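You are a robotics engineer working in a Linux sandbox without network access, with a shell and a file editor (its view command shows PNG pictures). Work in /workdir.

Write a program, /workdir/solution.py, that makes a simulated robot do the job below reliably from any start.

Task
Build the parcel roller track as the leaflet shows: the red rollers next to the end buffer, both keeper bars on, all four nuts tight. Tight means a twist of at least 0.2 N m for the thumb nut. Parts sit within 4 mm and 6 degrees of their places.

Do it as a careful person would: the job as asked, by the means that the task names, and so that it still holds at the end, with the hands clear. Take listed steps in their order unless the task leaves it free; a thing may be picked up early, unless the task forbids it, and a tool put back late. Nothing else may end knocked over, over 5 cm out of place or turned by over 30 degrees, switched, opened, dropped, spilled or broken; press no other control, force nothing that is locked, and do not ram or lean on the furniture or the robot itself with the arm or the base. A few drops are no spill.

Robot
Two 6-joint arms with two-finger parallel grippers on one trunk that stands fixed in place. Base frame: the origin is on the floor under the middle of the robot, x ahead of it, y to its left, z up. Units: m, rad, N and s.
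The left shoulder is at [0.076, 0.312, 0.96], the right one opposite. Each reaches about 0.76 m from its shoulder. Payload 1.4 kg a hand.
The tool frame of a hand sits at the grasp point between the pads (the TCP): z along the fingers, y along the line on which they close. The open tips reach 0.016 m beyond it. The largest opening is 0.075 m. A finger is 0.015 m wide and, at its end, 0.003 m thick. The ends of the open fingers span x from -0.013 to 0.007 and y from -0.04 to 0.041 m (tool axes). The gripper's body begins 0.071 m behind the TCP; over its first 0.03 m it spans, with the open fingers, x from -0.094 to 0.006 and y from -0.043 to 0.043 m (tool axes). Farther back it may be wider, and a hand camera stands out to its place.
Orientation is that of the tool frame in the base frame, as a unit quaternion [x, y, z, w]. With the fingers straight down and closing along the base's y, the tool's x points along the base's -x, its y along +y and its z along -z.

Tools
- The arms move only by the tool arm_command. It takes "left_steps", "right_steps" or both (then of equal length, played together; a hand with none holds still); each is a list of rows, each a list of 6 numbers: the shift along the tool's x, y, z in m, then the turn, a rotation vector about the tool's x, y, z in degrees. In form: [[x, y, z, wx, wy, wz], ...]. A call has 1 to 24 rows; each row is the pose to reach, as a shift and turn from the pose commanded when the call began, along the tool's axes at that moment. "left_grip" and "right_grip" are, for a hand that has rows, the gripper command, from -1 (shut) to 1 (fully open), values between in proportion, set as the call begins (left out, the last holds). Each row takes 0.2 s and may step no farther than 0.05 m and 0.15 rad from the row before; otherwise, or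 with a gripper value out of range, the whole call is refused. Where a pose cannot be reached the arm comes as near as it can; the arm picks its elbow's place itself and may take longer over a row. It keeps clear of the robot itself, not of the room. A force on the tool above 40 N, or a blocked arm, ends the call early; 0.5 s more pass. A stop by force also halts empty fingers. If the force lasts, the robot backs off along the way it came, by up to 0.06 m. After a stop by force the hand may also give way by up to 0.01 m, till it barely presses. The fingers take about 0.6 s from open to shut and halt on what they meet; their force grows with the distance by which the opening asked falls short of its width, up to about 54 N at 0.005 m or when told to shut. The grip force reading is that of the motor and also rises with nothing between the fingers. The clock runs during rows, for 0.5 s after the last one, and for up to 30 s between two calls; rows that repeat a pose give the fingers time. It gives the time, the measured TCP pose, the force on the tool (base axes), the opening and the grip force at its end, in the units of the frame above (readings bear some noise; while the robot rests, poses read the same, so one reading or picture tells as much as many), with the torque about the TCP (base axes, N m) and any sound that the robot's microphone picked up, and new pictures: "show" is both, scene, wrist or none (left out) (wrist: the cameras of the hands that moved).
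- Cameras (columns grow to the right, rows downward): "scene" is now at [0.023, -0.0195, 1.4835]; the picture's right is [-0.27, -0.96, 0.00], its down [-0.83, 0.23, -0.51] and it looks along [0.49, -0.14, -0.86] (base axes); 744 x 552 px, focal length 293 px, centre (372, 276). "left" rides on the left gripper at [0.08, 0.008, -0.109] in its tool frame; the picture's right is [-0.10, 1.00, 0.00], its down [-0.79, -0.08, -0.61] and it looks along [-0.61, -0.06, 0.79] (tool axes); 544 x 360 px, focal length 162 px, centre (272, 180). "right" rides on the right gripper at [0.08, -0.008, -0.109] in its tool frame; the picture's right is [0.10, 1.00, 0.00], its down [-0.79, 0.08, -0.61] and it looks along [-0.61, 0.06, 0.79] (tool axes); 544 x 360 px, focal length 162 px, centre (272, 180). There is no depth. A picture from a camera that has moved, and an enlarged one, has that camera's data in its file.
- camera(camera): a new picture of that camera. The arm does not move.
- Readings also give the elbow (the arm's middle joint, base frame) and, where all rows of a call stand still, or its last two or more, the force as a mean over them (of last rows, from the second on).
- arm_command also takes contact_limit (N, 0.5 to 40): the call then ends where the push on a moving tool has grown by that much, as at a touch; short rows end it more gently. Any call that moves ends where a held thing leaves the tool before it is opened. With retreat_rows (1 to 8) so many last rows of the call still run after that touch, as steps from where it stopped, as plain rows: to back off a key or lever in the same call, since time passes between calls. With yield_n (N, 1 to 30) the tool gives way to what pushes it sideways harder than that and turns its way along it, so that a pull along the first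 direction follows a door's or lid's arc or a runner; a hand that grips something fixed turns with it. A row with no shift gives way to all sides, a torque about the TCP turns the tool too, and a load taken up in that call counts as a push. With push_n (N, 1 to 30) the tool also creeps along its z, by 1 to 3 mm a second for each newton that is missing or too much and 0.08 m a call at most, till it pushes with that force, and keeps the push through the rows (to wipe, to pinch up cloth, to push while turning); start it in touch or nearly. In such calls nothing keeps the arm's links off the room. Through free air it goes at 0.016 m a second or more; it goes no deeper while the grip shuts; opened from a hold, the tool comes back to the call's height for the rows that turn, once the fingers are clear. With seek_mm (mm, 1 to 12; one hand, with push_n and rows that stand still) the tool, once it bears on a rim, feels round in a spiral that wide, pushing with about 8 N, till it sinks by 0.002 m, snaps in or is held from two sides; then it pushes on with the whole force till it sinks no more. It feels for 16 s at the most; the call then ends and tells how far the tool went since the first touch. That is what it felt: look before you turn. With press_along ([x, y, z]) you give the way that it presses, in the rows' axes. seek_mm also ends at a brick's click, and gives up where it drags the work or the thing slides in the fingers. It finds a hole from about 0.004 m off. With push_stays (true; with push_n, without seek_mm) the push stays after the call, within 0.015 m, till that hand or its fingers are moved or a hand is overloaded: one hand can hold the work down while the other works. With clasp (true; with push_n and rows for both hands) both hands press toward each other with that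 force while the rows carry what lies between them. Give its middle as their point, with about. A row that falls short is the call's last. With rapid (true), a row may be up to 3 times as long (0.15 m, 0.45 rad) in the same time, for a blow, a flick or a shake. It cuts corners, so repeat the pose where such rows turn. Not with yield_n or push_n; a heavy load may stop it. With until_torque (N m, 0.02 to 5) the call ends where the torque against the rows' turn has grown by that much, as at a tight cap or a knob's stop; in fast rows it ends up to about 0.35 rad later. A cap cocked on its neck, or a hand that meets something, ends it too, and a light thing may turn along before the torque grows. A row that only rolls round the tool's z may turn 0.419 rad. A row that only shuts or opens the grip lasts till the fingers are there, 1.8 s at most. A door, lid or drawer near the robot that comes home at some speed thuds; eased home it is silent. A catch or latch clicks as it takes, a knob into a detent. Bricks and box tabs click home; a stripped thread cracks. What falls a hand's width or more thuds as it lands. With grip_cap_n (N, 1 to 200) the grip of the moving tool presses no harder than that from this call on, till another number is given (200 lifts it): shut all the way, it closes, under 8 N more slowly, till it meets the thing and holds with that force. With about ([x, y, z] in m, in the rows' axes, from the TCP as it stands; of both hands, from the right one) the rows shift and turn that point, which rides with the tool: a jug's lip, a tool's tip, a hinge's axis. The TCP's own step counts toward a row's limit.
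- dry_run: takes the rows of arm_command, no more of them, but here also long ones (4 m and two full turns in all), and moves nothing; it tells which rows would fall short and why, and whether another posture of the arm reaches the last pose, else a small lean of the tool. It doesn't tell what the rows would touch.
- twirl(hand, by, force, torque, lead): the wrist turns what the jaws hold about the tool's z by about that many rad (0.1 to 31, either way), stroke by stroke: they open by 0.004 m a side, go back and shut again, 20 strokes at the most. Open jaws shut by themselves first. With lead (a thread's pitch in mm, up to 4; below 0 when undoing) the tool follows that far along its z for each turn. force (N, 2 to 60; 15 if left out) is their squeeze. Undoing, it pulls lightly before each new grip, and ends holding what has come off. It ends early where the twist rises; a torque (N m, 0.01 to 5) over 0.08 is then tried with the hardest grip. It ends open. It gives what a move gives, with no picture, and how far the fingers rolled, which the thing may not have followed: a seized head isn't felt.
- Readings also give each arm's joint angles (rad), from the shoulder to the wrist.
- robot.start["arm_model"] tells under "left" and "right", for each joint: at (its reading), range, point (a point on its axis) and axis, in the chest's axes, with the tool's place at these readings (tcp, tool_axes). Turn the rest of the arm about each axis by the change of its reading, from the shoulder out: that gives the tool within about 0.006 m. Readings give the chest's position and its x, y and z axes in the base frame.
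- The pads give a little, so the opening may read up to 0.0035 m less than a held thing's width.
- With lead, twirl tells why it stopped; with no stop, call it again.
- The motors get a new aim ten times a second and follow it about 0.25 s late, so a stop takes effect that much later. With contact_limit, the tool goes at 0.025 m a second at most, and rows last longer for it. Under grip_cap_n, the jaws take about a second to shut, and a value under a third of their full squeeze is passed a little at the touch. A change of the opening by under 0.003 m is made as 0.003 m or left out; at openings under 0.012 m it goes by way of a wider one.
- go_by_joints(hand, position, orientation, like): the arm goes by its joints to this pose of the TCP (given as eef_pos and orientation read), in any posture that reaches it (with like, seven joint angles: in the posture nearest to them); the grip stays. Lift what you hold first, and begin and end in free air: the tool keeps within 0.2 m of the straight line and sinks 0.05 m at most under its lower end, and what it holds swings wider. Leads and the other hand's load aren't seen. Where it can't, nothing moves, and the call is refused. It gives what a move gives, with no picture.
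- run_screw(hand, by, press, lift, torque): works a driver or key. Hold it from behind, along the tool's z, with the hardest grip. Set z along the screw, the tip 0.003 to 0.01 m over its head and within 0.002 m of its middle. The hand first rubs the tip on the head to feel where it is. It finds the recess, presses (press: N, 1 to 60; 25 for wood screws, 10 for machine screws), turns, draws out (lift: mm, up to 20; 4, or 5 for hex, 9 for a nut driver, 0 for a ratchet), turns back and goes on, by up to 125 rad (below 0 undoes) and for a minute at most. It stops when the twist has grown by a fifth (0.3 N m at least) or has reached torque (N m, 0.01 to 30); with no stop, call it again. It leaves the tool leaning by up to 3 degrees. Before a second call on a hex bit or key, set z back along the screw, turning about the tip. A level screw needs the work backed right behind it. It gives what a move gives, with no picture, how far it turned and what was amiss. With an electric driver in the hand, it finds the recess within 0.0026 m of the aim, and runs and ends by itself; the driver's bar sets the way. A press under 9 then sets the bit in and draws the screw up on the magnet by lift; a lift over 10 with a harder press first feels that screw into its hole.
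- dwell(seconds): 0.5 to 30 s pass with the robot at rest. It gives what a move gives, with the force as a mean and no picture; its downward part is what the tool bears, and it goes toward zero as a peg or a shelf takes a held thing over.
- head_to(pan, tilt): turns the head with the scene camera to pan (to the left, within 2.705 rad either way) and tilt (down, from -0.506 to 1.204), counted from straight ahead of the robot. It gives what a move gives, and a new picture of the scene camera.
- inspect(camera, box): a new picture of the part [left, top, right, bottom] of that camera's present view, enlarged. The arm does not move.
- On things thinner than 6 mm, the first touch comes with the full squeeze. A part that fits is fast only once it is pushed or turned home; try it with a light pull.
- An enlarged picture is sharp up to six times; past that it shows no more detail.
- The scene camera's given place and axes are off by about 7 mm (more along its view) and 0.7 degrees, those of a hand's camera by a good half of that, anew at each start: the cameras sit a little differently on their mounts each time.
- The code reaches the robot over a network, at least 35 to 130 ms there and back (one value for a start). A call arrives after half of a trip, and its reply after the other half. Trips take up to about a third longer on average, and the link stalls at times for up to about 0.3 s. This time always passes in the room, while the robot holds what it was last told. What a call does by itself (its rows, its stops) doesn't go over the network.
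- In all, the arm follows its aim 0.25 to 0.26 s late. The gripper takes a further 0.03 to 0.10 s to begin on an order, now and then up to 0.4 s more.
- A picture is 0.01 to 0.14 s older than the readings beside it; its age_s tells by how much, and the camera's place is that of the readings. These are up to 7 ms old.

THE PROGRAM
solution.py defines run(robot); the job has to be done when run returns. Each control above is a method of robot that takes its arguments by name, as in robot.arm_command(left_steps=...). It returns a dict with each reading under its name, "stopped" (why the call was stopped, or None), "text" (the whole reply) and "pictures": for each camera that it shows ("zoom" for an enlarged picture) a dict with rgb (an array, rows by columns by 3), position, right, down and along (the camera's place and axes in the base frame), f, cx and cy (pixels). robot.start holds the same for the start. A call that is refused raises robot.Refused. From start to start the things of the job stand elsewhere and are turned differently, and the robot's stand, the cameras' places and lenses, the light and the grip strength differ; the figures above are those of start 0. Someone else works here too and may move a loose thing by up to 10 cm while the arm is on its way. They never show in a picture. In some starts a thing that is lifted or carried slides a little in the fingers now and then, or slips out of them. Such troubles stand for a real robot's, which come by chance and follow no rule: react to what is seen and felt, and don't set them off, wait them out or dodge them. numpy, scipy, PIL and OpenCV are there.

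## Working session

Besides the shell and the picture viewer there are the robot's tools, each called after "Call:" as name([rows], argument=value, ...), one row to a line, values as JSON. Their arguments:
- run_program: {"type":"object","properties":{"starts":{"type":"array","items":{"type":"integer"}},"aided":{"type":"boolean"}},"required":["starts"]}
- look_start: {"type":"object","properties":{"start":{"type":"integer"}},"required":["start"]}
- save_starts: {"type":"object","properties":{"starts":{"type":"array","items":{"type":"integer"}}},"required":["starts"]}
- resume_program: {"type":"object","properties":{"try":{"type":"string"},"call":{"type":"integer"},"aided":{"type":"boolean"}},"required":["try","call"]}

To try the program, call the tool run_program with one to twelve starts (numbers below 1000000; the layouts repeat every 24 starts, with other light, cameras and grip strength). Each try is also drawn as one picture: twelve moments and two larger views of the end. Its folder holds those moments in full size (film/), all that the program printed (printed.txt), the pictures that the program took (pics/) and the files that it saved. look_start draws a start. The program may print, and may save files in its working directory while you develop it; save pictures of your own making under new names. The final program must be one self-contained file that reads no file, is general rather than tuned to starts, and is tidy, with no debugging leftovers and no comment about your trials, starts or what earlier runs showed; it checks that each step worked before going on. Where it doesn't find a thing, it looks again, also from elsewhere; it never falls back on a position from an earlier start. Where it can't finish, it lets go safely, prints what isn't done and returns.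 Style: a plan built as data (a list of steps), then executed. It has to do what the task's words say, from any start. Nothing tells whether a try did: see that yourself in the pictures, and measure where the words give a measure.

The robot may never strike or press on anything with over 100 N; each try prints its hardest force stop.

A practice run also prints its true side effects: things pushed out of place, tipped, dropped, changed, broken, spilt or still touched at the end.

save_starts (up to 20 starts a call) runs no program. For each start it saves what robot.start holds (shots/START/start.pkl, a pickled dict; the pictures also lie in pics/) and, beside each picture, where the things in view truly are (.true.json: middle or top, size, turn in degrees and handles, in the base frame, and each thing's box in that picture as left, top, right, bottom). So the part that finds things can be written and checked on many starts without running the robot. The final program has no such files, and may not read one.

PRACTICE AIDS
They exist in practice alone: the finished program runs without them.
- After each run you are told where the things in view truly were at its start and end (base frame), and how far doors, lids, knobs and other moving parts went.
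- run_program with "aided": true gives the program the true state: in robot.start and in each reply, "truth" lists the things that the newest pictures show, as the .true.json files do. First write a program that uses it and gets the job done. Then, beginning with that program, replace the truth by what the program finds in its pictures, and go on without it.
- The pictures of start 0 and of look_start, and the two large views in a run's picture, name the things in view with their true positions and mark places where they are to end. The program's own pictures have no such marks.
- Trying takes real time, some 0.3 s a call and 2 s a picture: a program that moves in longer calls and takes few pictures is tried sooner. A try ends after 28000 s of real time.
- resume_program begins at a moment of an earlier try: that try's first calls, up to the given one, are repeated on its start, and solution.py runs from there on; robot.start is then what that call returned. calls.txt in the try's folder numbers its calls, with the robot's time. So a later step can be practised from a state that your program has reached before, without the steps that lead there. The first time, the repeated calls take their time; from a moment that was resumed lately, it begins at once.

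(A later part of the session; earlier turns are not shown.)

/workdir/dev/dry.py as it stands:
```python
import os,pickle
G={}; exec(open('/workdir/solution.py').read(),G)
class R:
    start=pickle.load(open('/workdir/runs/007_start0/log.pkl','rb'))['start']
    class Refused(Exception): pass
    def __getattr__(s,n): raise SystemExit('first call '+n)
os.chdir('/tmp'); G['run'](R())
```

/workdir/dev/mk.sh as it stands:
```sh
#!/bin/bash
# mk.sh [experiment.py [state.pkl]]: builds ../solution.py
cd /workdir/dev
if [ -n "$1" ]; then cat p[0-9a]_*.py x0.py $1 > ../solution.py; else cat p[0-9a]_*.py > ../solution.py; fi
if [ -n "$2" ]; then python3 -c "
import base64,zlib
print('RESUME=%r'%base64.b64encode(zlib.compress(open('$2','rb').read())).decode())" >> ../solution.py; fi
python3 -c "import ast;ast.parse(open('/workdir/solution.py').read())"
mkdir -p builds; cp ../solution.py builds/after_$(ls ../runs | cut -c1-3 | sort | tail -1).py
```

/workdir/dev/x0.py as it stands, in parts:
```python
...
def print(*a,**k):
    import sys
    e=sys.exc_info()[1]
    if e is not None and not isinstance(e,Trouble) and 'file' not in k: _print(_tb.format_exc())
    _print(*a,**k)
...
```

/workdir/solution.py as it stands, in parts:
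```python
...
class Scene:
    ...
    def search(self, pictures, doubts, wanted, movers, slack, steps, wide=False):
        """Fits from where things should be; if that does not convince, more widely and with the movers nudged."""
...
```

```bash
cd /workdir/dev; cat p7_scene.py
```

```text
# ---------------------------------------------------------------- what lies where

def on_frame(x, y, z):
    return pose(np.array([x, y, z]) * MM)


ROLLER_SEATS = [on_frame(x, 0, AXLE_Z) for x in SLOTS]
BAR_SEATS = [on_frame(np.mean(STUDS), y, RAIL_TOP + 8) for y in (-RAIL_Y, RAIL_Y)]
NUT_SEATS = [on_frame(x, y, RAIL_TOP + 16 + 9) for y in (-RAIL_Y, RAIL_Y) for x in STUDS]
BUFFER_SEAT = on_frame(PIN_X, 0, TIE_TOP + 25)
RACK_SEATS = [on_frame(x, 0, RACK_AXLE_Z) for x in RACK_SLOTS]
ROLLERS = ("steel", "red")
KIT = {"frame": 1, "rack": 2, "steel": 6, "red": 2, "bar": 2, "nut": 4, "buffer": 1}
PLAY = {"bar": doubt((0.3, 0.3, 0.1), 0.03), "nut": doubt((0.3, 0.3, 3), (1, 1, 0)), "buffer": doubt((0.5, 0.5, 2), 1),
        **dict.fromkeys(ROLLERS, doubt((0.3, 1.5, 0.2), (0.1, 0, 0.2)))}
ASIDE = [np.r_[side * far * axis, 0, 0, 0]                                                      # further guesses
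         for far in (0.012, 0.028) for axis in (EY, EX, EZ) for side in (1, -1)]
SLIDES = [np.array([x * MM, 0, z * MM, 0, angle * DEG, 0])                                      # between the pads
          for angle in (0, 8, -8) for x, z in ((0, 0), (0, -5), (0, 5), (5, 0), (-5, 0))][1:]
SIDES = [turn(EZ * yaw * DEG) @ turn(EY * tilt * DEG)                                           # of a fallen nut
         for tilt, step in ((0, 360), (180, 360), (90, 45), (45, 90), (135, 90)) for yaw in range(0, 360, step)]
DEPTHS = list(product((0, -0.02, 0.02, -0.04, 0.04), repeat=2))                                 # of a long part's ends
MOUNTS = list(product((0, -0.007, 0.007), (0, -0.007, 0.007), (0.012, -0.012, 0)))              # of a hand's camera
CELL = 0.0025
CELLS = CELL * np.mgrid[80:320, -280:280, :1].transpose(1, 2, 3, 0)[:, :, 0]                    # on the table
SPOTS = CELLS[::4, ::4]
COLOURS = {"frame": BLUE, "rack": WOOD, "bar": YELLOW, "buffer": BLACK, "nut": BLACK, "red": RED, "steel": STEEL}
YAWS = {"frame": (0, 180), "rack": (0, 90), "bar": (0,), "buffer": (90, 75, 105, 60, 120), "nut": (0,),
        **dict.fromkeys(ROLLERS, (90,))}        # that a part may have against the length of its patch in a picture
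# The parts that may fall, as rows of balls: the place along the part and the radius of each, in mm.
BALLS = {"bar": [(x, 8) for x in range(-190, 191, 5)], "nut": [(0, 9)],
         **dict.fromkeys(ROLLERS, [(x, 14.1) for x in range(-52, 53, 13)] + [(x, 3.8) for x in (-78, -71, 71, 78)])}


def first_of(option):
    return option[0]


def cells_of(points, step=CELL):
    """The indices of the points in the table's grid of that step."""
    cells = np.round((np.clip(points, CELLS[0, 0], SPOTS[-1, -1]) - CELLS[0, 0]) / step).astype(int)
    return cells[..., 0], cells[..., 1]


def ball_floor(relief, radius):
    """How high the middle of a ball rests over each cell of a relief."""
    n = int(radius / CELL)
    rise = radius ** 2 - np.square(CELL * np.mgrid[-n:n + 1, -n:n + 1]).sum(0)
    return grey_dilation(relief, footprint=rise > 0, structure=np.sqrt(np.abs(rise)))


def lies_flat(part, shift=MM, tilt=DEG):
    return abs(part.local[2, 3] + part.shape.low[2]) < shift and part.local[2, 2] > np.cos(tilt)


def colour_match(picture, things, thing):
    """How well the picture's colours agree with the thing's, where it should be in sight (0 to 1)."""
    (shape, T), = picture.place([thing])
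    outline = np.clip(picture.project(apply(T, shape.points)), 0, picture.size - 1)
    grid = np.stack(np.meshgrid(*np.linspace(outline.min(0), outline.max(0), 45).T), -1).reshape(-1, 2)
    rays = picture.rays(grid)
    depth, colour, _ = cast([(shape, T)], rays)
    hit = np.flatnonzero(np.isfinite(depth))
    hit = hit[depth[hit] < cast(picture.place([t for t in things if t is not thing]), rays[hit])[0]]
    if len(hit) < 10:
        return 0.0
    return likeness(picture.sample(grid[None, hit], 1)[0], picture.green)[np.arange(len(hit)), colour[hit]].mean()


def overlap(a, b):
    inner = apply(inv(b.T) @ a.T, 0.5 * a.shape.points)
    return np.all((inner > b.shape.low) & (inner < b.shape.high), 1).any()


class Scene:
    """The parts on the table, found in the scene camera's picture and followed up in the hands' pictures."""

    USUAL_HEIGHT = 0.74     # of a workbench: the first guess, which the fit corrects

    def __init__(self, body):
        self.body, self.parts = body, []
        self.mistaken = []      # sightings that a close look did not bear out
        self.table = Thing("table", pose(EZ * self.USUAL_HEIGHT))
        self.eye, self.box, self.levelled = None, None, False
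        self.space, self.outline = None, None

    @property
    def things(self):
        return self.parts + [t for hand in self.body.hands for t in [hand] + hand.fingers]

    @property
    def frame(self):
        return next(iter(self.all("frame")), None)

    def all(self, *kinds):
        return [part for part in self.parts if part.kind in kinds]

    def add(self, parent, kind, local, seat=None):
        self.parts.append(Thing(kind, parent.T @ local, parent))
        self.parts[-1].seat = seat
        return self.parts[-1]

    def remove(self, part):
        self.parts = [other for other in self.parts if part not in other.line]

    def at(self, holder, seat):
        """The part that sits in a seat of the frame or a rack."""
        return next((part for part in self.parts
                     if part.parent is holder and length((part.local[:3, 3] - seat[:3, 3])[:2]) < 6 * MM), None)

    def on_studs(self, bar):
        return any(bar is self.at(self.frame, seat) for seat in BAR_SEATS)

    def is_new(self, part):
        return not any(overlap(part, other) for other in self.parts + self.mistaken if other.kind == part.kind)

    def on_level(self, picture, pixels, height):
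        """Where the pixels' rays meet the level at that height over the table (x, y)."""
        T = picture.camera.T
        rays = picture.rays(pixels) @ T[:3, :3].T
        return T[:2, 3] + rays[:, :2] * ((self.table.p[2] + height - T[2, 3]) / np.minimum(rays[:, 2], -0.05))[:, None]

    @staticmethod
    def colours_of(picture):
        """Each pixel's likeness to the colours, and whether it lies within the table's outline."""
        like = likeness(cv2.GaussianBlur(picture.rgb, (0, 0), 0.8), picture.green)
        lit = (like[..., TABLE] > 0.6) & (picture.rgb[..., 1] > 0.6 * picture.green[1])
        lit = cv2.morphologyEx(lit.astype(np.uint8), cv2.MORPH_OPEN, np.ones((5, 5), np.uint8))
        outlines = cv2.findContours(lit, cv2.RETR_EXTERNAL, cv2.CHAIN_APPROX_SIMPLE)[0]
        inside = np.zeros(lit.shape, np.uint8)
        if outlines:
            largest = max(map(cv2.contourArea, outlines))
            hull = cv2.convexHull(np.vstack([o for o in outlines if cv2.contourArea(o) > 0.05 * largest]))
            cv2.fillConvexPoly(inside, hull, 1)
        return like, inside > 0

    def within_reach(self, points):
        spans = [np.linalg.norm(points[..., :2] - hand.chain.base[:2], axis=-1) for hand in self.body.hands]
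        return np.min(spans, 0) < 0.73

    def unexplained(self, picture, mask, like=None):
        """The mask without the pixels that should show a known thing; given their likenesses, in just its colour."""
        colour = cast(picture.place(self.things), picture.rays(np.c_[columns, rows] + 0.5))[1]
        known = colour != TABLE
        if like is not None:
            known &= (colour >= HOLE) | (like[rows, columns, colour] > 0.25)
        mask = mask.astype(np.uint8)
        mask[rows[known], columns[known]] = 0
        return cv2.morphologyEx(mask, cv2.MORPH_OPEN, np.ones((3, 3), np.uint8))

    def patches(self, picture, mask, height, join):
        """The patches of a mask that no known thing covers, as rectangles on a level: middle, size and yaw."""
        mask = self.unexplained(picture, mask)
        width = 2 * int(join * picture.f / 2) + 1
        count, labels = cv2.connectedComponents(cv2.dilate(mask, np.ones((width, width), np.uint8)))
        points, labels = self.on_level(picture, np.c_[columns, rows] + 0.5, height), labels[rows, columns]
        for label in np.argsort(-np.bincount(labels, minlength=count)):
            if (labels == label).sum() > (0.012 * picture.f) ** 2:
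                middle, (a, b), angle = cv2.minAreaRect(points[labels == label].astype(np.float32))
                yield np.array(middle), np.array([max(a, b), min(a, b)]), (angle + 90 * (a < b)) * DEG

    def flat_guesses(self, picture, kind, mask):
        """Groups of poses flat on the table that the unexplained patches of the kind's colour suggest."""
        shape = SHAPES[kind]
        size = shape.high - shape.low
        rest = 0 if kind == "frame" else -shape.low[2]
        own, join = np.sort(size[:2])[::-1], {"frame": 0.03, "rack": 0.035}.get(kind, 0.002)
        for middle, seen, yaw in self.patches(picture, mask, rest + (shape.high + shape.low)[2] / 2, join):
            if self.within_reach(middle) and 0.55 * own[0] < seen[0] < 1.3 * own[0] + size[2]:
                spare = seen - own - np.clip(seen - own, 0, size[2])
                options = [(0, -s / 2, s / 2) if abs(s) > 0.015 else (0,) for s in spare]
                yield [flat_pose([*middle, rest], yaw) @ flat_pose([x, y, 0], extra * DEG)
                       for x, y, extra in product(*options, YAWS[kind])]

    def relief(self):
        """How high the known parts stand over each cell of the table."""
        eye = CELLS.mean((0, 1)) + 50 * EZ
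        rays = unit(CELLS - eye).reshape(-1, 3)
        depth = cast([(part.shape, inv(self.table.T @ pose(eye)) @ part.T) for part in self.parts], rays)[0]
        return np.maximum(eye[2] + depth * rays[:, 2], 0).reshape(CELLS.shape[:2])

    def fallen_guesses(self, picture, kind, mask, like):
        """Groups of poses in which a part would rest on the table or on others, and cover unexplained pixels."""
        along, radii = np.array(BALLS[kind]).T * MM
        girth, half, relief = radii.max(), along.max() + radii.max(), self.relief()
        floors = {radius: ball_floor(relief, radius) for radius in set(radii)}
        signs = self.unexplained(picture, mask, like) - 1.0 * ~mask
        signs, view = cv2.GaussianBlur(signs, (0, 0), 0.004 * picture.f), inv(picture.camera.T) @ self.table.T

        def sign_at(points):
            pixels = np.clip(picture.project(apply(view, points)), 0, picture.size - 1).astype(int)
            return signs[pixels[..., 1], pixels[..., 0]]

        rests = (CELLS + floors[girth][..., None] * EZ)[::2, ::2]
        likely = np.max([sign_at(rests + rise * EZ) for rise in (0, 0.015, 0.03)], 0) > 0.2
        spots, found = CELLS[::2, ::2][likely & self.within_reach(rests)], []
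        slopes = np.array(sorted(range(-20, 21), key=abs)) * 0.0025 / half
        for yaw in np.arange(0, np.pi, 0.008 / half):
            way, side, _ = turn(EZ * yaw).T
            heights = np.array([floors[radius][cells_of(spots + x * way)] for x, radius in zip(along, radii)])
            levels = np.array([(heights - slope * along[:, None]).max(0) for slope in slopes])
            middles, axes = spots + levels.min(0)[:, None] * EZ, way + slopes[levels.argmin(0), None] * EZ
            spine = middles + along[radii == girth, None, None] * axes
            around = np.concatenate([[*spine + end * (girth + 0.009) * side, middles + end * (half + 0.009) * axes]
                                     for end in (-1, 1)])
            scores = sign_at(spine).mean(0) - np.maximum(sign_at(around), 0).mean(0)
            found += [(scores[i], pose(middles[i], turn(EZ * yaw) @ turn(-EY * np.arctan(axes[i, 2]))))
                      for i in np.argsort(-scores)[:60] if scores[i] > 0.15]
        while found:
            T = max(found, key=first_of)[1]
            found = [other for other in found if length((other[1] - T)[:3, 3]) > 0.012]
            if kind == "nut":
                yield [pose(T[:3, 3] + 0.004 * EZ * (1 - abs(R[2, 2])), R) for R in SIDES[:10]]
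            else:
                yield [T @ flat_pose((0, 0, 0), np.pi / 2 * (kind in ROLLERS))]

    def fill(self, picture, holder, seats, kinds, rises=(0,)):
        """Adds the missing parts that the picture shows in a holder's empty seats, or that much above them."""
        for seat in seats:
            options = [Thing(kind, holder.T @ shifted(seat, EZ * rise), holder)
                       for kind, rise in product(kinds, rises) if kind in self.missing() and not self.at(holder, seat)]
            matches = [colour_match(picture, self.things, option) for option in options]
            if max(matches, default=0) > 0.55:
                best = options[np.argmax(matches)]
                self.add(holder, best.kind, best.local, None if best.kind == "bar" else seat)

    def fill_seats(self, picture, holder):
        if holder.kind == "rack":
            self.fill(picture, holder, RACK_SEATS, ROLLERS)
        elif holder.kind == "frame":
            self.fill(picture, holder, BAR_SEATS, ("bar",))
            self.fill(picture, holder, ROLLER_SEATS, ROLLERS)
            if all(self.at(holder, seat) for seat in BAR_SEATS):
                self.fill(picture, holder, NUT_SEATS, ("nut",), (0, 0.006))
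                self.fill(picture, holder, [BUFFER_SEAT], ("buffer",))

    def tried(self, picture, kind, local, load):
        """Fits a part from a guess of its pose and its load. Gives its score, and the part with what it truly holds."""
        part = self.add(self.table, kind, local)
        part.fallen = kind in BALLS and not lies_flat(part)
        load = [self.add(part, *item) for item in load]
        doubts = {part: self.doubt_about(part) if part.fallen else flat_doubt(10, 0 if kind == "nut" else 8)}
        if kind == "frame" and not self.levelled:
            doubts[picture.camera] = doubt((0, 0, 15), 0)
        level = picture.camera.local
        fit([picture], self.things, doubts, (0.025, 0.014, 0.008), [part] + load)
        self.parts = [other for other in self.parts
                      if other not in load or colour_match(picture, self.things, other) > 0.5]
        self.fill_seats(picture, part)
        group = [other for other in self.parts if part in other.line]
        score = fit([picture], self.things, doubts, (0.006, 0.004), group) * colour_match(picture, self.things, part)
        self.remove(part)
        level, picture.camera.local = picture.camera.local, level
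        return score, [other for other in group if other in [part] + load or other.share > 0.45], level

    def good_trials(self, picture, kind, guesses, least, load=()):
        """The best trial of each group of guesses, where it scores at least that much."""
        trials = [max((self.tried(picture, kind, T, load) for T in group), key=first_of) for group in guesses]
        return sorted((trial for trial in trials if trial[0] > least), key=first_of, reverse=True)

    def find_flat(self, picture, kind, mask, earlier):
        """Adds the missing parts of a kind that lie flat. Once known, what can fall is sought only where it was."""
        load = [(part.kind, part.local, part.seat) for part in earlier if part.parent.kind == kind == "frame"]
        count = None
        while kind in self.missing() and count != len(self.parts):
            count = len(self.parts)
            guesses = [[part.local] for part in earlier if part.kind == kind and part.parent is self.table]
            if not (earlier and kind in BALLS):
                guesses += islice(self.flat_guesses(picture, kind, mask), 8)
            for _, group, level in self.good_trials(picture, kind, guesses, 0.6 if kind in BALLS else 0.4, load):
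                if kind in self.missing() and self.is_new(group[0]):
                    self.parts += group
                    picture.camera.local = level

    def find_fallen(self, picture, kind, mask, like):
        """Adds the missing parts of a kind wherever they lie. Of rival poses, the one that explains the most wins."""
        while kind in self.missing():
            guesses = [*islice(self.flat_guesses(picture, kind, mask), 6),
                       *islice(self.fallen_guesses(picture, kind, mask, like), 6)]
            trials = self.good_trials(picture, kind, guesses, 0.4)
            found = [(score * np.sqrt(part.sought), part) for score, (part,), _ in trials if self.is_new(part)]
            if not found:
                return
            self.parts.append(max(found, key=first_of)[1])

    def find_missing(self, picture, earlier):
        """Adds the missing parts that the picture shows. What the earlier frame held is checked and kept."""
        like, inside = self.colours_of(picture)
        masks = {kind: (like[..., colour] > 0.5) & inside for kind, colour in COLOURS.items()}
        for kind in COLOURS:
            self.find_flat(picture, kind, masks[kind], earlier)
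        if self.frame:
            masks["nut"] |= masks["bar"]        # the boss is yellow
            for kind in BALLS:
                self.find_fallen(picture, kind, masks[kind], like)
            for holder in self.all("frame", "rack"):
                self.fill_seats(picture, holder)

    def aim_head(self, pan):
        """Turns the head to the table, and picks the part of its view round the blue frame."""
        shot = self.body.call("head_to", pan=pan, tilt=0.98)["pictures"]["scene"]
        self.eye, self.levelled = Thing("camera", told_pose(shot)), False
        picture = self.body.developed("scene", shot, self.eye)
        like, inside = self.colours_of(picture)
        self.parts, self.box = [], None
        for middle, size, _ in self.patches(picture, (like[..., BLUE] > 0.5) & inside, 0.03, 0.03):
            if size[0] > 0.3:
                corners = [[*middle + (x, y), self.table.p[2]] for x in (-0.26, 0.3) for y in (-0.56, 0.56)]
                pixels = picture.project(apply(inv(self.eye.T), corners))
                half = picture.size / 2 * min(1, (np.ptp(pixels, axis=0) / picture.size).max())
                centre = np.clip((pixels.min(0) + pixels.max(0)) / 2, half, picture.size - half)
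                self.box = np.r_[centre - half, centre + half]
                return

    def survey(self):
        """Finds all parts anew with the scene camera, whose head turns this way and that until it has the frame."""
        earlier = self.parts
        for pan in (None, 0.0, 0.35, -0.35)[self.eye is None:]:
            if pan is not None:
                self.aim_head(pan)
            picture, self.parts = self.body.picture("scene", self.eye, self.box), []
            self.find_missing(picture, earlier)
            if self.frame:
                break
        else:
            self.parts = earlier
            raise Trouble("the frame is not in sight")
        doubts = {part: flat_doubt(3, 2 * (part.kind != "nut")) for part in self.parts if part.parent is self.table}
        if not self.levelled:
            doubts.update({self.table: doubt((0, 0, 3), 0), picture.camera: doubt(7, 0.5)})
            self.levelled = True
        fit([picture], self.things, doubts, (0.008, 0.005, 0.004))
        self.map_table(picture)

    def map_table(self, picture):
        """Notes the table's outline, and for each spot how far the table round it is free of all but known parts."""
        like, inside = self.colours_of(picture)
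        corners = cv2.convexHull(cv2.findNonZero(inside.astype(np.uint8)))[:, 0]
        self.outline = self.on_level(picture, corners + 0.5, 0.0).astype(np.float32)
        points = apply(inv(self.eye.T) @ self.table.T, SPOTS)
        grid = picture.project(points).astype(np.float32)
        inside, green = (cv2.remap(mask.astype(np.uint8), grid, None, cv2.INTER_NEAREST)
                         for mask in (inside, like[..., TABLE] > 0.4))
        known = np.isfinite(cast(picture.place(self.parts), unit(points).reshape(-1, 3))[0]).reshape(inside.shape)
        bare = inside & (green | cv2.dilate(known.astype(np.uint8), np.ones((3, 3), np.uint8)))
        self.space = 0.01 * cv2.distanceTransform(np.pad(bare, 1), cv2.DIST_L2, 5)[1:-1, 1:-1] - 0.005

    def from_edge(self, points):
        """How far within the table's outline the outermost of the points is."""
        return min(cv2.pointPolygonTest(self.outline, (float(x), float(y)), True) for x, y, _ in points)

    def room_at(self, points):
        """How far the table is free round each of the points."""
        room = self.space[cells_of(points, 0.01)]
        for part in self.parts:
            if part.parent is self.table:
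                own = apply(inv(part.T), points * (1, 1, 0) + EZ * (self.table.p[2] + 0.01))
                room = np.minimum(room, np.maximum(part.shape.low - own, own - part.shape.high).max(1))
        return room

    def missing(self):
        return [kind for kind in KIT if len(self.all(kind)) < KIT[kind]]

    def close_up(self, hand, picture, point):
        """An enlarged picture of a hand's camera, round a point."""
        centre, half = picture.project(apply(inv(hand.camera.T), point)), picture.size / 9
        centre = np.clip(centre, half, picture.size - half)
        return self.body.picture(hand.side, hand.camera, np.r_[centre - half, centre + half])

    def calibrate(self, hand, picture):
        """Finds where the camera truly sits on the hand, from the outlines of the fingers."""
        things, camera = [hand] + hand.fingers, hand.camera
        pictures = [picture, self.close_up(hand, picture, hand.p)]
        trials = [(0.6, camera.local)]
        for camera.local in [camera.local] + [hand.mount @ pose(shift) for shift in MOUNTS]:
            fit([picture], things, {camera: doubt((4, 4, 8), 0)}, (0.1, 0.07, 0.04, 0.02), hand.fingers)
            share = fit(pictures, things, {camera: doubt((3, 3, 6), 0.1)}, (0.02, 0.012, 0.006), hand.fingers)
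            trials.append((share, camera.local))
            hand.calibrated = share > 0.82
            if hand.calibrated:
                break
        camera.local = max(trials, key=first_of)[1]

    def search(self, pictures, doubts, wanted, movers, slack, steps, wide=False):
        """Fits from where things should be; if that does not convince, more widely and with the movers nudged."""
        before, best = {thing: thing.local for thing in doubts}, None
        for attempt, step in enumerate([np.zeros(6), np.zeros(6), *steps][wide:], wide):
            for thing in doubts:
                thing.local = nudged(before[thing], step * (thing in movers))
            share = fit(pictures, self.things, doubts, slack if attempt else slack[2:], wanted)
            if movers[0].kind == "hand":        # long edges alone also fit a pose that is off along them
                share = min(share, *(0.25 + weakest_share(picture, self.things, wanted) for picture in pictures))
            agreed = best and all(length((thing.local - best[1][thing])[:3, 3]) < 2 * MM for thing in movers)
            if not best or share > best[0]:
                best = share, {thing: thing.local for thing in doubts}
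            if share > (0.5 if agreed else 0.72):
                break
        for thing, local in best[1].items():
            thing.local = local

    def doubt_about(self, part):
        """How far a part may be from where it is thought to be, on what carries it."""
        spin = part.kind != "nut"
        turns = np.array([1, part.kind not in ROLLERS, spin])
        if part.fallen:
            return doubt(6, (5 if spin else 15) * turns)
        if part.parent is self.table:
            return flat_doubt(2, spin)
        if part.grips:
            across = np.square(next(iter(part.grips.values()))[:3, 1])
            return doubt(4 - 2 * across, (3 + 2 * across) * turns)
        return doubt((4, 2, 2), (1, 0.5, 0.5)) if part.seat is None else PLAY[part.kind]

    def locate(self, pictures, part):
        """Fits a fallen part from several guesses: a nut any way up, a long part with its ends nearer or farther."""
        middle, sight, trials = part.local[:3, 3], unit(part.p - self.eye.p), []
        tilt = np.cross(part.T[:3, part.shape.high.argmax()], sight) / part.shape.high.max()
        nearby = [nudged(part.local, np.r_[sight * (a + b), tilt * (a - b)] / 2) for a, b in DEPTHS]
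        for part.local in [pose(middle, R) for R in SIDES] if part.kind == "nut" else nearby:
            share = fit(pictures, self.things, {part: self.doubt_about(part)},
                        (0.09, 0.05, 0.025, 0.012, 0.006), [part])
            trials.append((share * colour_match(pictures[-1], self.things, part), part.local))
            if trials[-1][0] > 0.75 and part.kind != "nut":
                break
        part.local = max(trials, key=first_of)[1]

    def sort_in(self, part):
        """Counts a part that has been located as no longer fallen if it stands upright or lies in a slot."""
        if part.kind == "nut" and lies_flat(part, 7 * MM, 20 * DEG):
            part.local, part.fallen = pose([*part.local[:2, 3], -part.shape.low[2]]), False
        for holder in self.all("frame", "rack") if part.kind in ROLLERS else ():
            for seat in RACK_SEATS if holder.kind == "rack" else ROLLER_SEATS:
                ends = apply(inv(holder.T @ seat) @ part.T, np.outer((-1, 1), EY * RAIL_Y * MM))
                if np.all(np.abs(ends) < np.array([4, RAIL_Y + 8, 4.5]) * MM):
                    part.parent, part.local, part.seat, part.fallen = holder, seat, seat, False

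    def look(self, hands, zoom_on=None, sought=()):
        """Fits the hands, what they hold and the parts near them to new pictures of the hands' cameras.

        Of the fallen parts, only the sought ones are fitted. Gives the pictures.
        """
        pictures = [self.body.picture(hand.side, hand.camera) for hand in hands]
        for hand, picture in zip(hands, pictures):
            if not hand.calibrated and hand.opening > 0.02 and not any(hand in part.grips for part in self.parts):
                self.calibrate(hand, picture)
        held = [part for part in self.parts if part.grips]
        for part in held:
            part.follow()
        for part in self.parts:
            if part.seat is not None:
                part.local = nudged(part.seat, gap(part.seat, part.local) * (PLAY[part.kind] * (1, 1, 1, 0, 0, 0) > MM))
        near = [part for part in self.parts if (part in sought or not part.fallen)
                and any(part.shape.distance(apply(inv(part.T), [hand.p]))[0] < 0.22 for hand in hands)]
        firm = [part for part in near if not part.grips and not part.fallen]
        doubts = {hand: hand.unsure() for hand in hands} | {part: self.doubt_about(part) for part in near}
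        self.search(pictures, {thing: doubts[thing] for thing in hands + firm}, firm, hands,
                    (0.14, 0.09, 0.05, 0.025, 0.012), ASIDE, any(doubts[hand][3:].max() > 1.5 * DEG for hand in hands))
        if zoom_on is not None:
            pictures += [self.close_up(hand, picture, hand.p if hands[1:] else zoom_on.p)
                         for hand, picture in zip(hands, pictures)]
        for part in held:
            part.follow()
            self.search(pictures, {part: doubts[part]}, [part], [part], (0.07, 0.04, 0.025, 0.012),
                        SLIDES[:4] if part.kind == "bar" else SLIDES)
        for part in near:
            if part.fallen:
                self.locate(pictures, part)
        fit(pictures, self.things, doubts, (0.012,) if zoom_on is None else (0.02, 0.012, 0.006), near)
        for hand in hands:
            hand.learn()
        for part in held:
            part.hold(part.grips)
        return pictures
```

```bash
cd /workdir/dev; sed -n 278,328p p9_job.py; ./mk.sh; python3 -m pyflakes ../solution.py 2>&1 | head; python3 - <<'E'
import ast,re,collections
src=open('/workdir/solution.py').read()
t=ast.parse(src)
names=[]
for n in ast.walk(t):
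    if isinstance(n,(ast.FunctionDef,ast.ClassDef)): names.append(n.name)
for n in t.body:
    if isinstance(n,ast.Assign):
        for x in ast.walk(n.targets[0]):
            if isinstance(x,ast.Name): names.append(x.id)
    if isinstance(n,(ast.Import,ast.ImportFrom)):
        names+= [a.asname or a.name for a in n.names]
c=collections.Counter(re.findall(r'\w+',src))
print('unused:',[n for n in names if c[n]<2])
print([l for l in src.splitlines() if re.search(r'print\(|open\(|truth|pickle|trial|start \d|run \d',l)])
E
```

```text
    def pull_needed(self):
        """The shift that brings the frame's far rail within reach: towards the robot, then along the table's edge."""
        scene, frame, pull = self.scene, self.scene.frame, np.zeros(3)
        place = frame.T @ self.bar_seats()[1] @ pose(EZ * 0.035)
        feet, body = apply(frame.T, [seat[:3, 3] for seat in NUT_SEATS]), apply(frame.T, frame.shape.points)
        for _ in range(40):
            T = shifted(place, pull)
            rooms = [(max(hand.room(T @ bar_grasp(hand, T, lean)) for lean in BAR_LEANS), hand) for hand in self.hands]
            room, hand = min(rooms, key=first_of)
            nearer, aside = pull - 0.005 * EX, pull + 0.005 * hand.outward * EY
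            if room > 0.02:
                break
            if scene.from_edge(feet + nearer) > 0.022:
                pull = nearer
            elif all(rack.shape.distance(apply(inv(rack.T), body + aside)).min() > 0.01 for rack in scene.all("rack")):
                pull = aside
        return pull

    def clear_front(self):
        """Makes way for the frame to be pulled: the second bar goes onto the rollers, nuts to the side."""
        scene, frame, pull = self.scene, self.scene.frame, self.pull_needed()
        bars, near = self.loose_bars(), self.bar_seats()[0]

        def berth(points):
            points = np.concatenate([points + 0.01 * EZ - share * pull for share in np.linspace(0, 1, 12)])
            return frame.shape.distance(apply(inv(frame.T), points)).min() if pull.any() else np.inf

        def from_bars(point):
            return min((bar.shape.distance(apply(inv(bar.T), [point]))[0] for bar in bars), default=np.inf)

        self.move_nuts_aside(from_bars)
        for bar in [bar for bar in bars if bar.fallen][:1] or bars[1:]:
            if bar.fallen or bar.parent is scene.table and berth(apply(bar.T, bar.shape.points)) < 0.036:
                inward = -np.sign(frame.p[1] * frame.T[1, 0])       # along the frame, towards the farther arm
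                rests = [on_frame(np.mean(STUDS) + x * inward, y * np.sign(near[1, 3]), AXLE_Z + 14.1 + 8)
                         for x, y in BAR_RESTS]
                self.set_down(bar, frame, self.take_bar(bar, *rests))
                self.see(self.hands, bar)
        self.move_nuts_aside(lambda point: min(berth(point[None]), from_bars(point)))

    def bar(self, which):
        frame, seat = self.scene.frame, self.bar_seats()[which == "far"]
        bar = self.scene.at(frame, seat)
        if bar and bar.seat is not None:
            return
        if bar:
            seat = self.take_bar(bar, seat)
            bar.origin = None
        else:
            bar = one_of(self.loose_bars(), "keeper bar")
python3.13: No module named pyflakes
unused: []
['    def good_trials(self, picture, kind, guesses, least, load=()):', '        """The best trial of each group of guesses, where it scores at least that much."""', '        trials = [max((self.tried(picture, kind, T, load) for T in group), key=first_of) for group in guesses]', '        return sorted((trial for trial in trials if trial[0] > least), key=first_of, reverse=True)', '            for _, group, level in self.good_trials(picture, kind, guesses, 0.6 if kind in BALLS else 0.4, load):', '            trials = self.good_trials(picture, kind, guesses, 0.4)', '            found = [(score * np.sqrt(part.sought), part) for score, (part,), _ in trials if self.is_new(part)]', '        trials = [(0.6, camera.local)]', '            trials.append((share, camera.local))', '        camera.local = max(trials, key=first_of)[1]', '        middle, sight, trials = part.local[:3, 3], unit(part.p - self.eye.p), []', '            trials.append((share * colour_match(pictures[-1], self.things, part), part.local))', '            if trials[-1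][0] > 0.75 and part.kind != "nut":', '        part.local = max(trials, key=first_of)[1]', '                print(f"  while putting the {part.kind} down: {trouble}")', '            print(f"{name}: {trouble}")', '            print("Not done:", "; ".join(name for name, *_ in PLAN[number:]))', '    print("The track is built.")']
```

```bash
cd /workdir/dev; python3 - <<'E'
import glob,re
for f in sorted(glob.glob('p[0-9a]_*.py')):
    s=open(f).read(); t=s.rstrip('\n')+'\n'
    if t!=s: open(f,'w').write(t); print('trimmed',f)
E
./mk.sh; python3 - <<'E'
import re
s=open('/workdir/solution.py').read()
print('triple blanks',len(re.findall(r'\n\n\n\n',s)),'trailing',len(re.findall(r' \n',s)),'long',sum(len(l)>120 for l in s.splitlines()),'lines',s.count('\n'))
print([s[m.start()-3:m.start()] for m in re.finditer(r'# -----',s)])
E
python3 dry.py; cp ../solution.py builds/clean_052.py; md5sum ../solution.py; tail -5 ../solution.py
```

```text
trimmed p1_geom.py
trimmed p2_shape.py
trimmed p3_parts.py
triple blanks 0 trailing 0 long 0 lines 2240
['\n\n\n', ')\n\n', ')\n\n', '}\n\n', '\n\n\n', '\n\n\n', '\n\n\n', '\n\n\n', '\n\n\n', '\n\n\n']
2a967adc77c88cb0f30234868dacdfdd  ../solution.py
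    print("The track is built.")


def run(robot):
    work(Job(robot))first call arm_command
```

```bash
cd /workdir/dev; python3 - <<'E'
import glob
for f in sorted(glob.glob('p[0-9a]_*.py'))[1:]:
    s=open(f).read(); open(f,'w').write('\n\n'+s.strip('\n')+'\n')
E
./mk.sh; python3 - <<'E'
import re
s=open('/workdir/solution.py').read()
print('triple blanks',len(re.findall(r'\n\n\n\n',s)),'lines',s.count('\n'))
print({s[m.start()-3:m.start()] for m in re.finditer(r'# -----',s)})
E
python3 dry.py; cp ../solution.py builds/clean_052.py; md5sum ../solution.py
```

```text
triple blanks 0 lines 2243
{'\n\n\n'}
6b57662a8ae35a3cb2051d63c3eb7677  ../solution.pyfirst call arm_command
```

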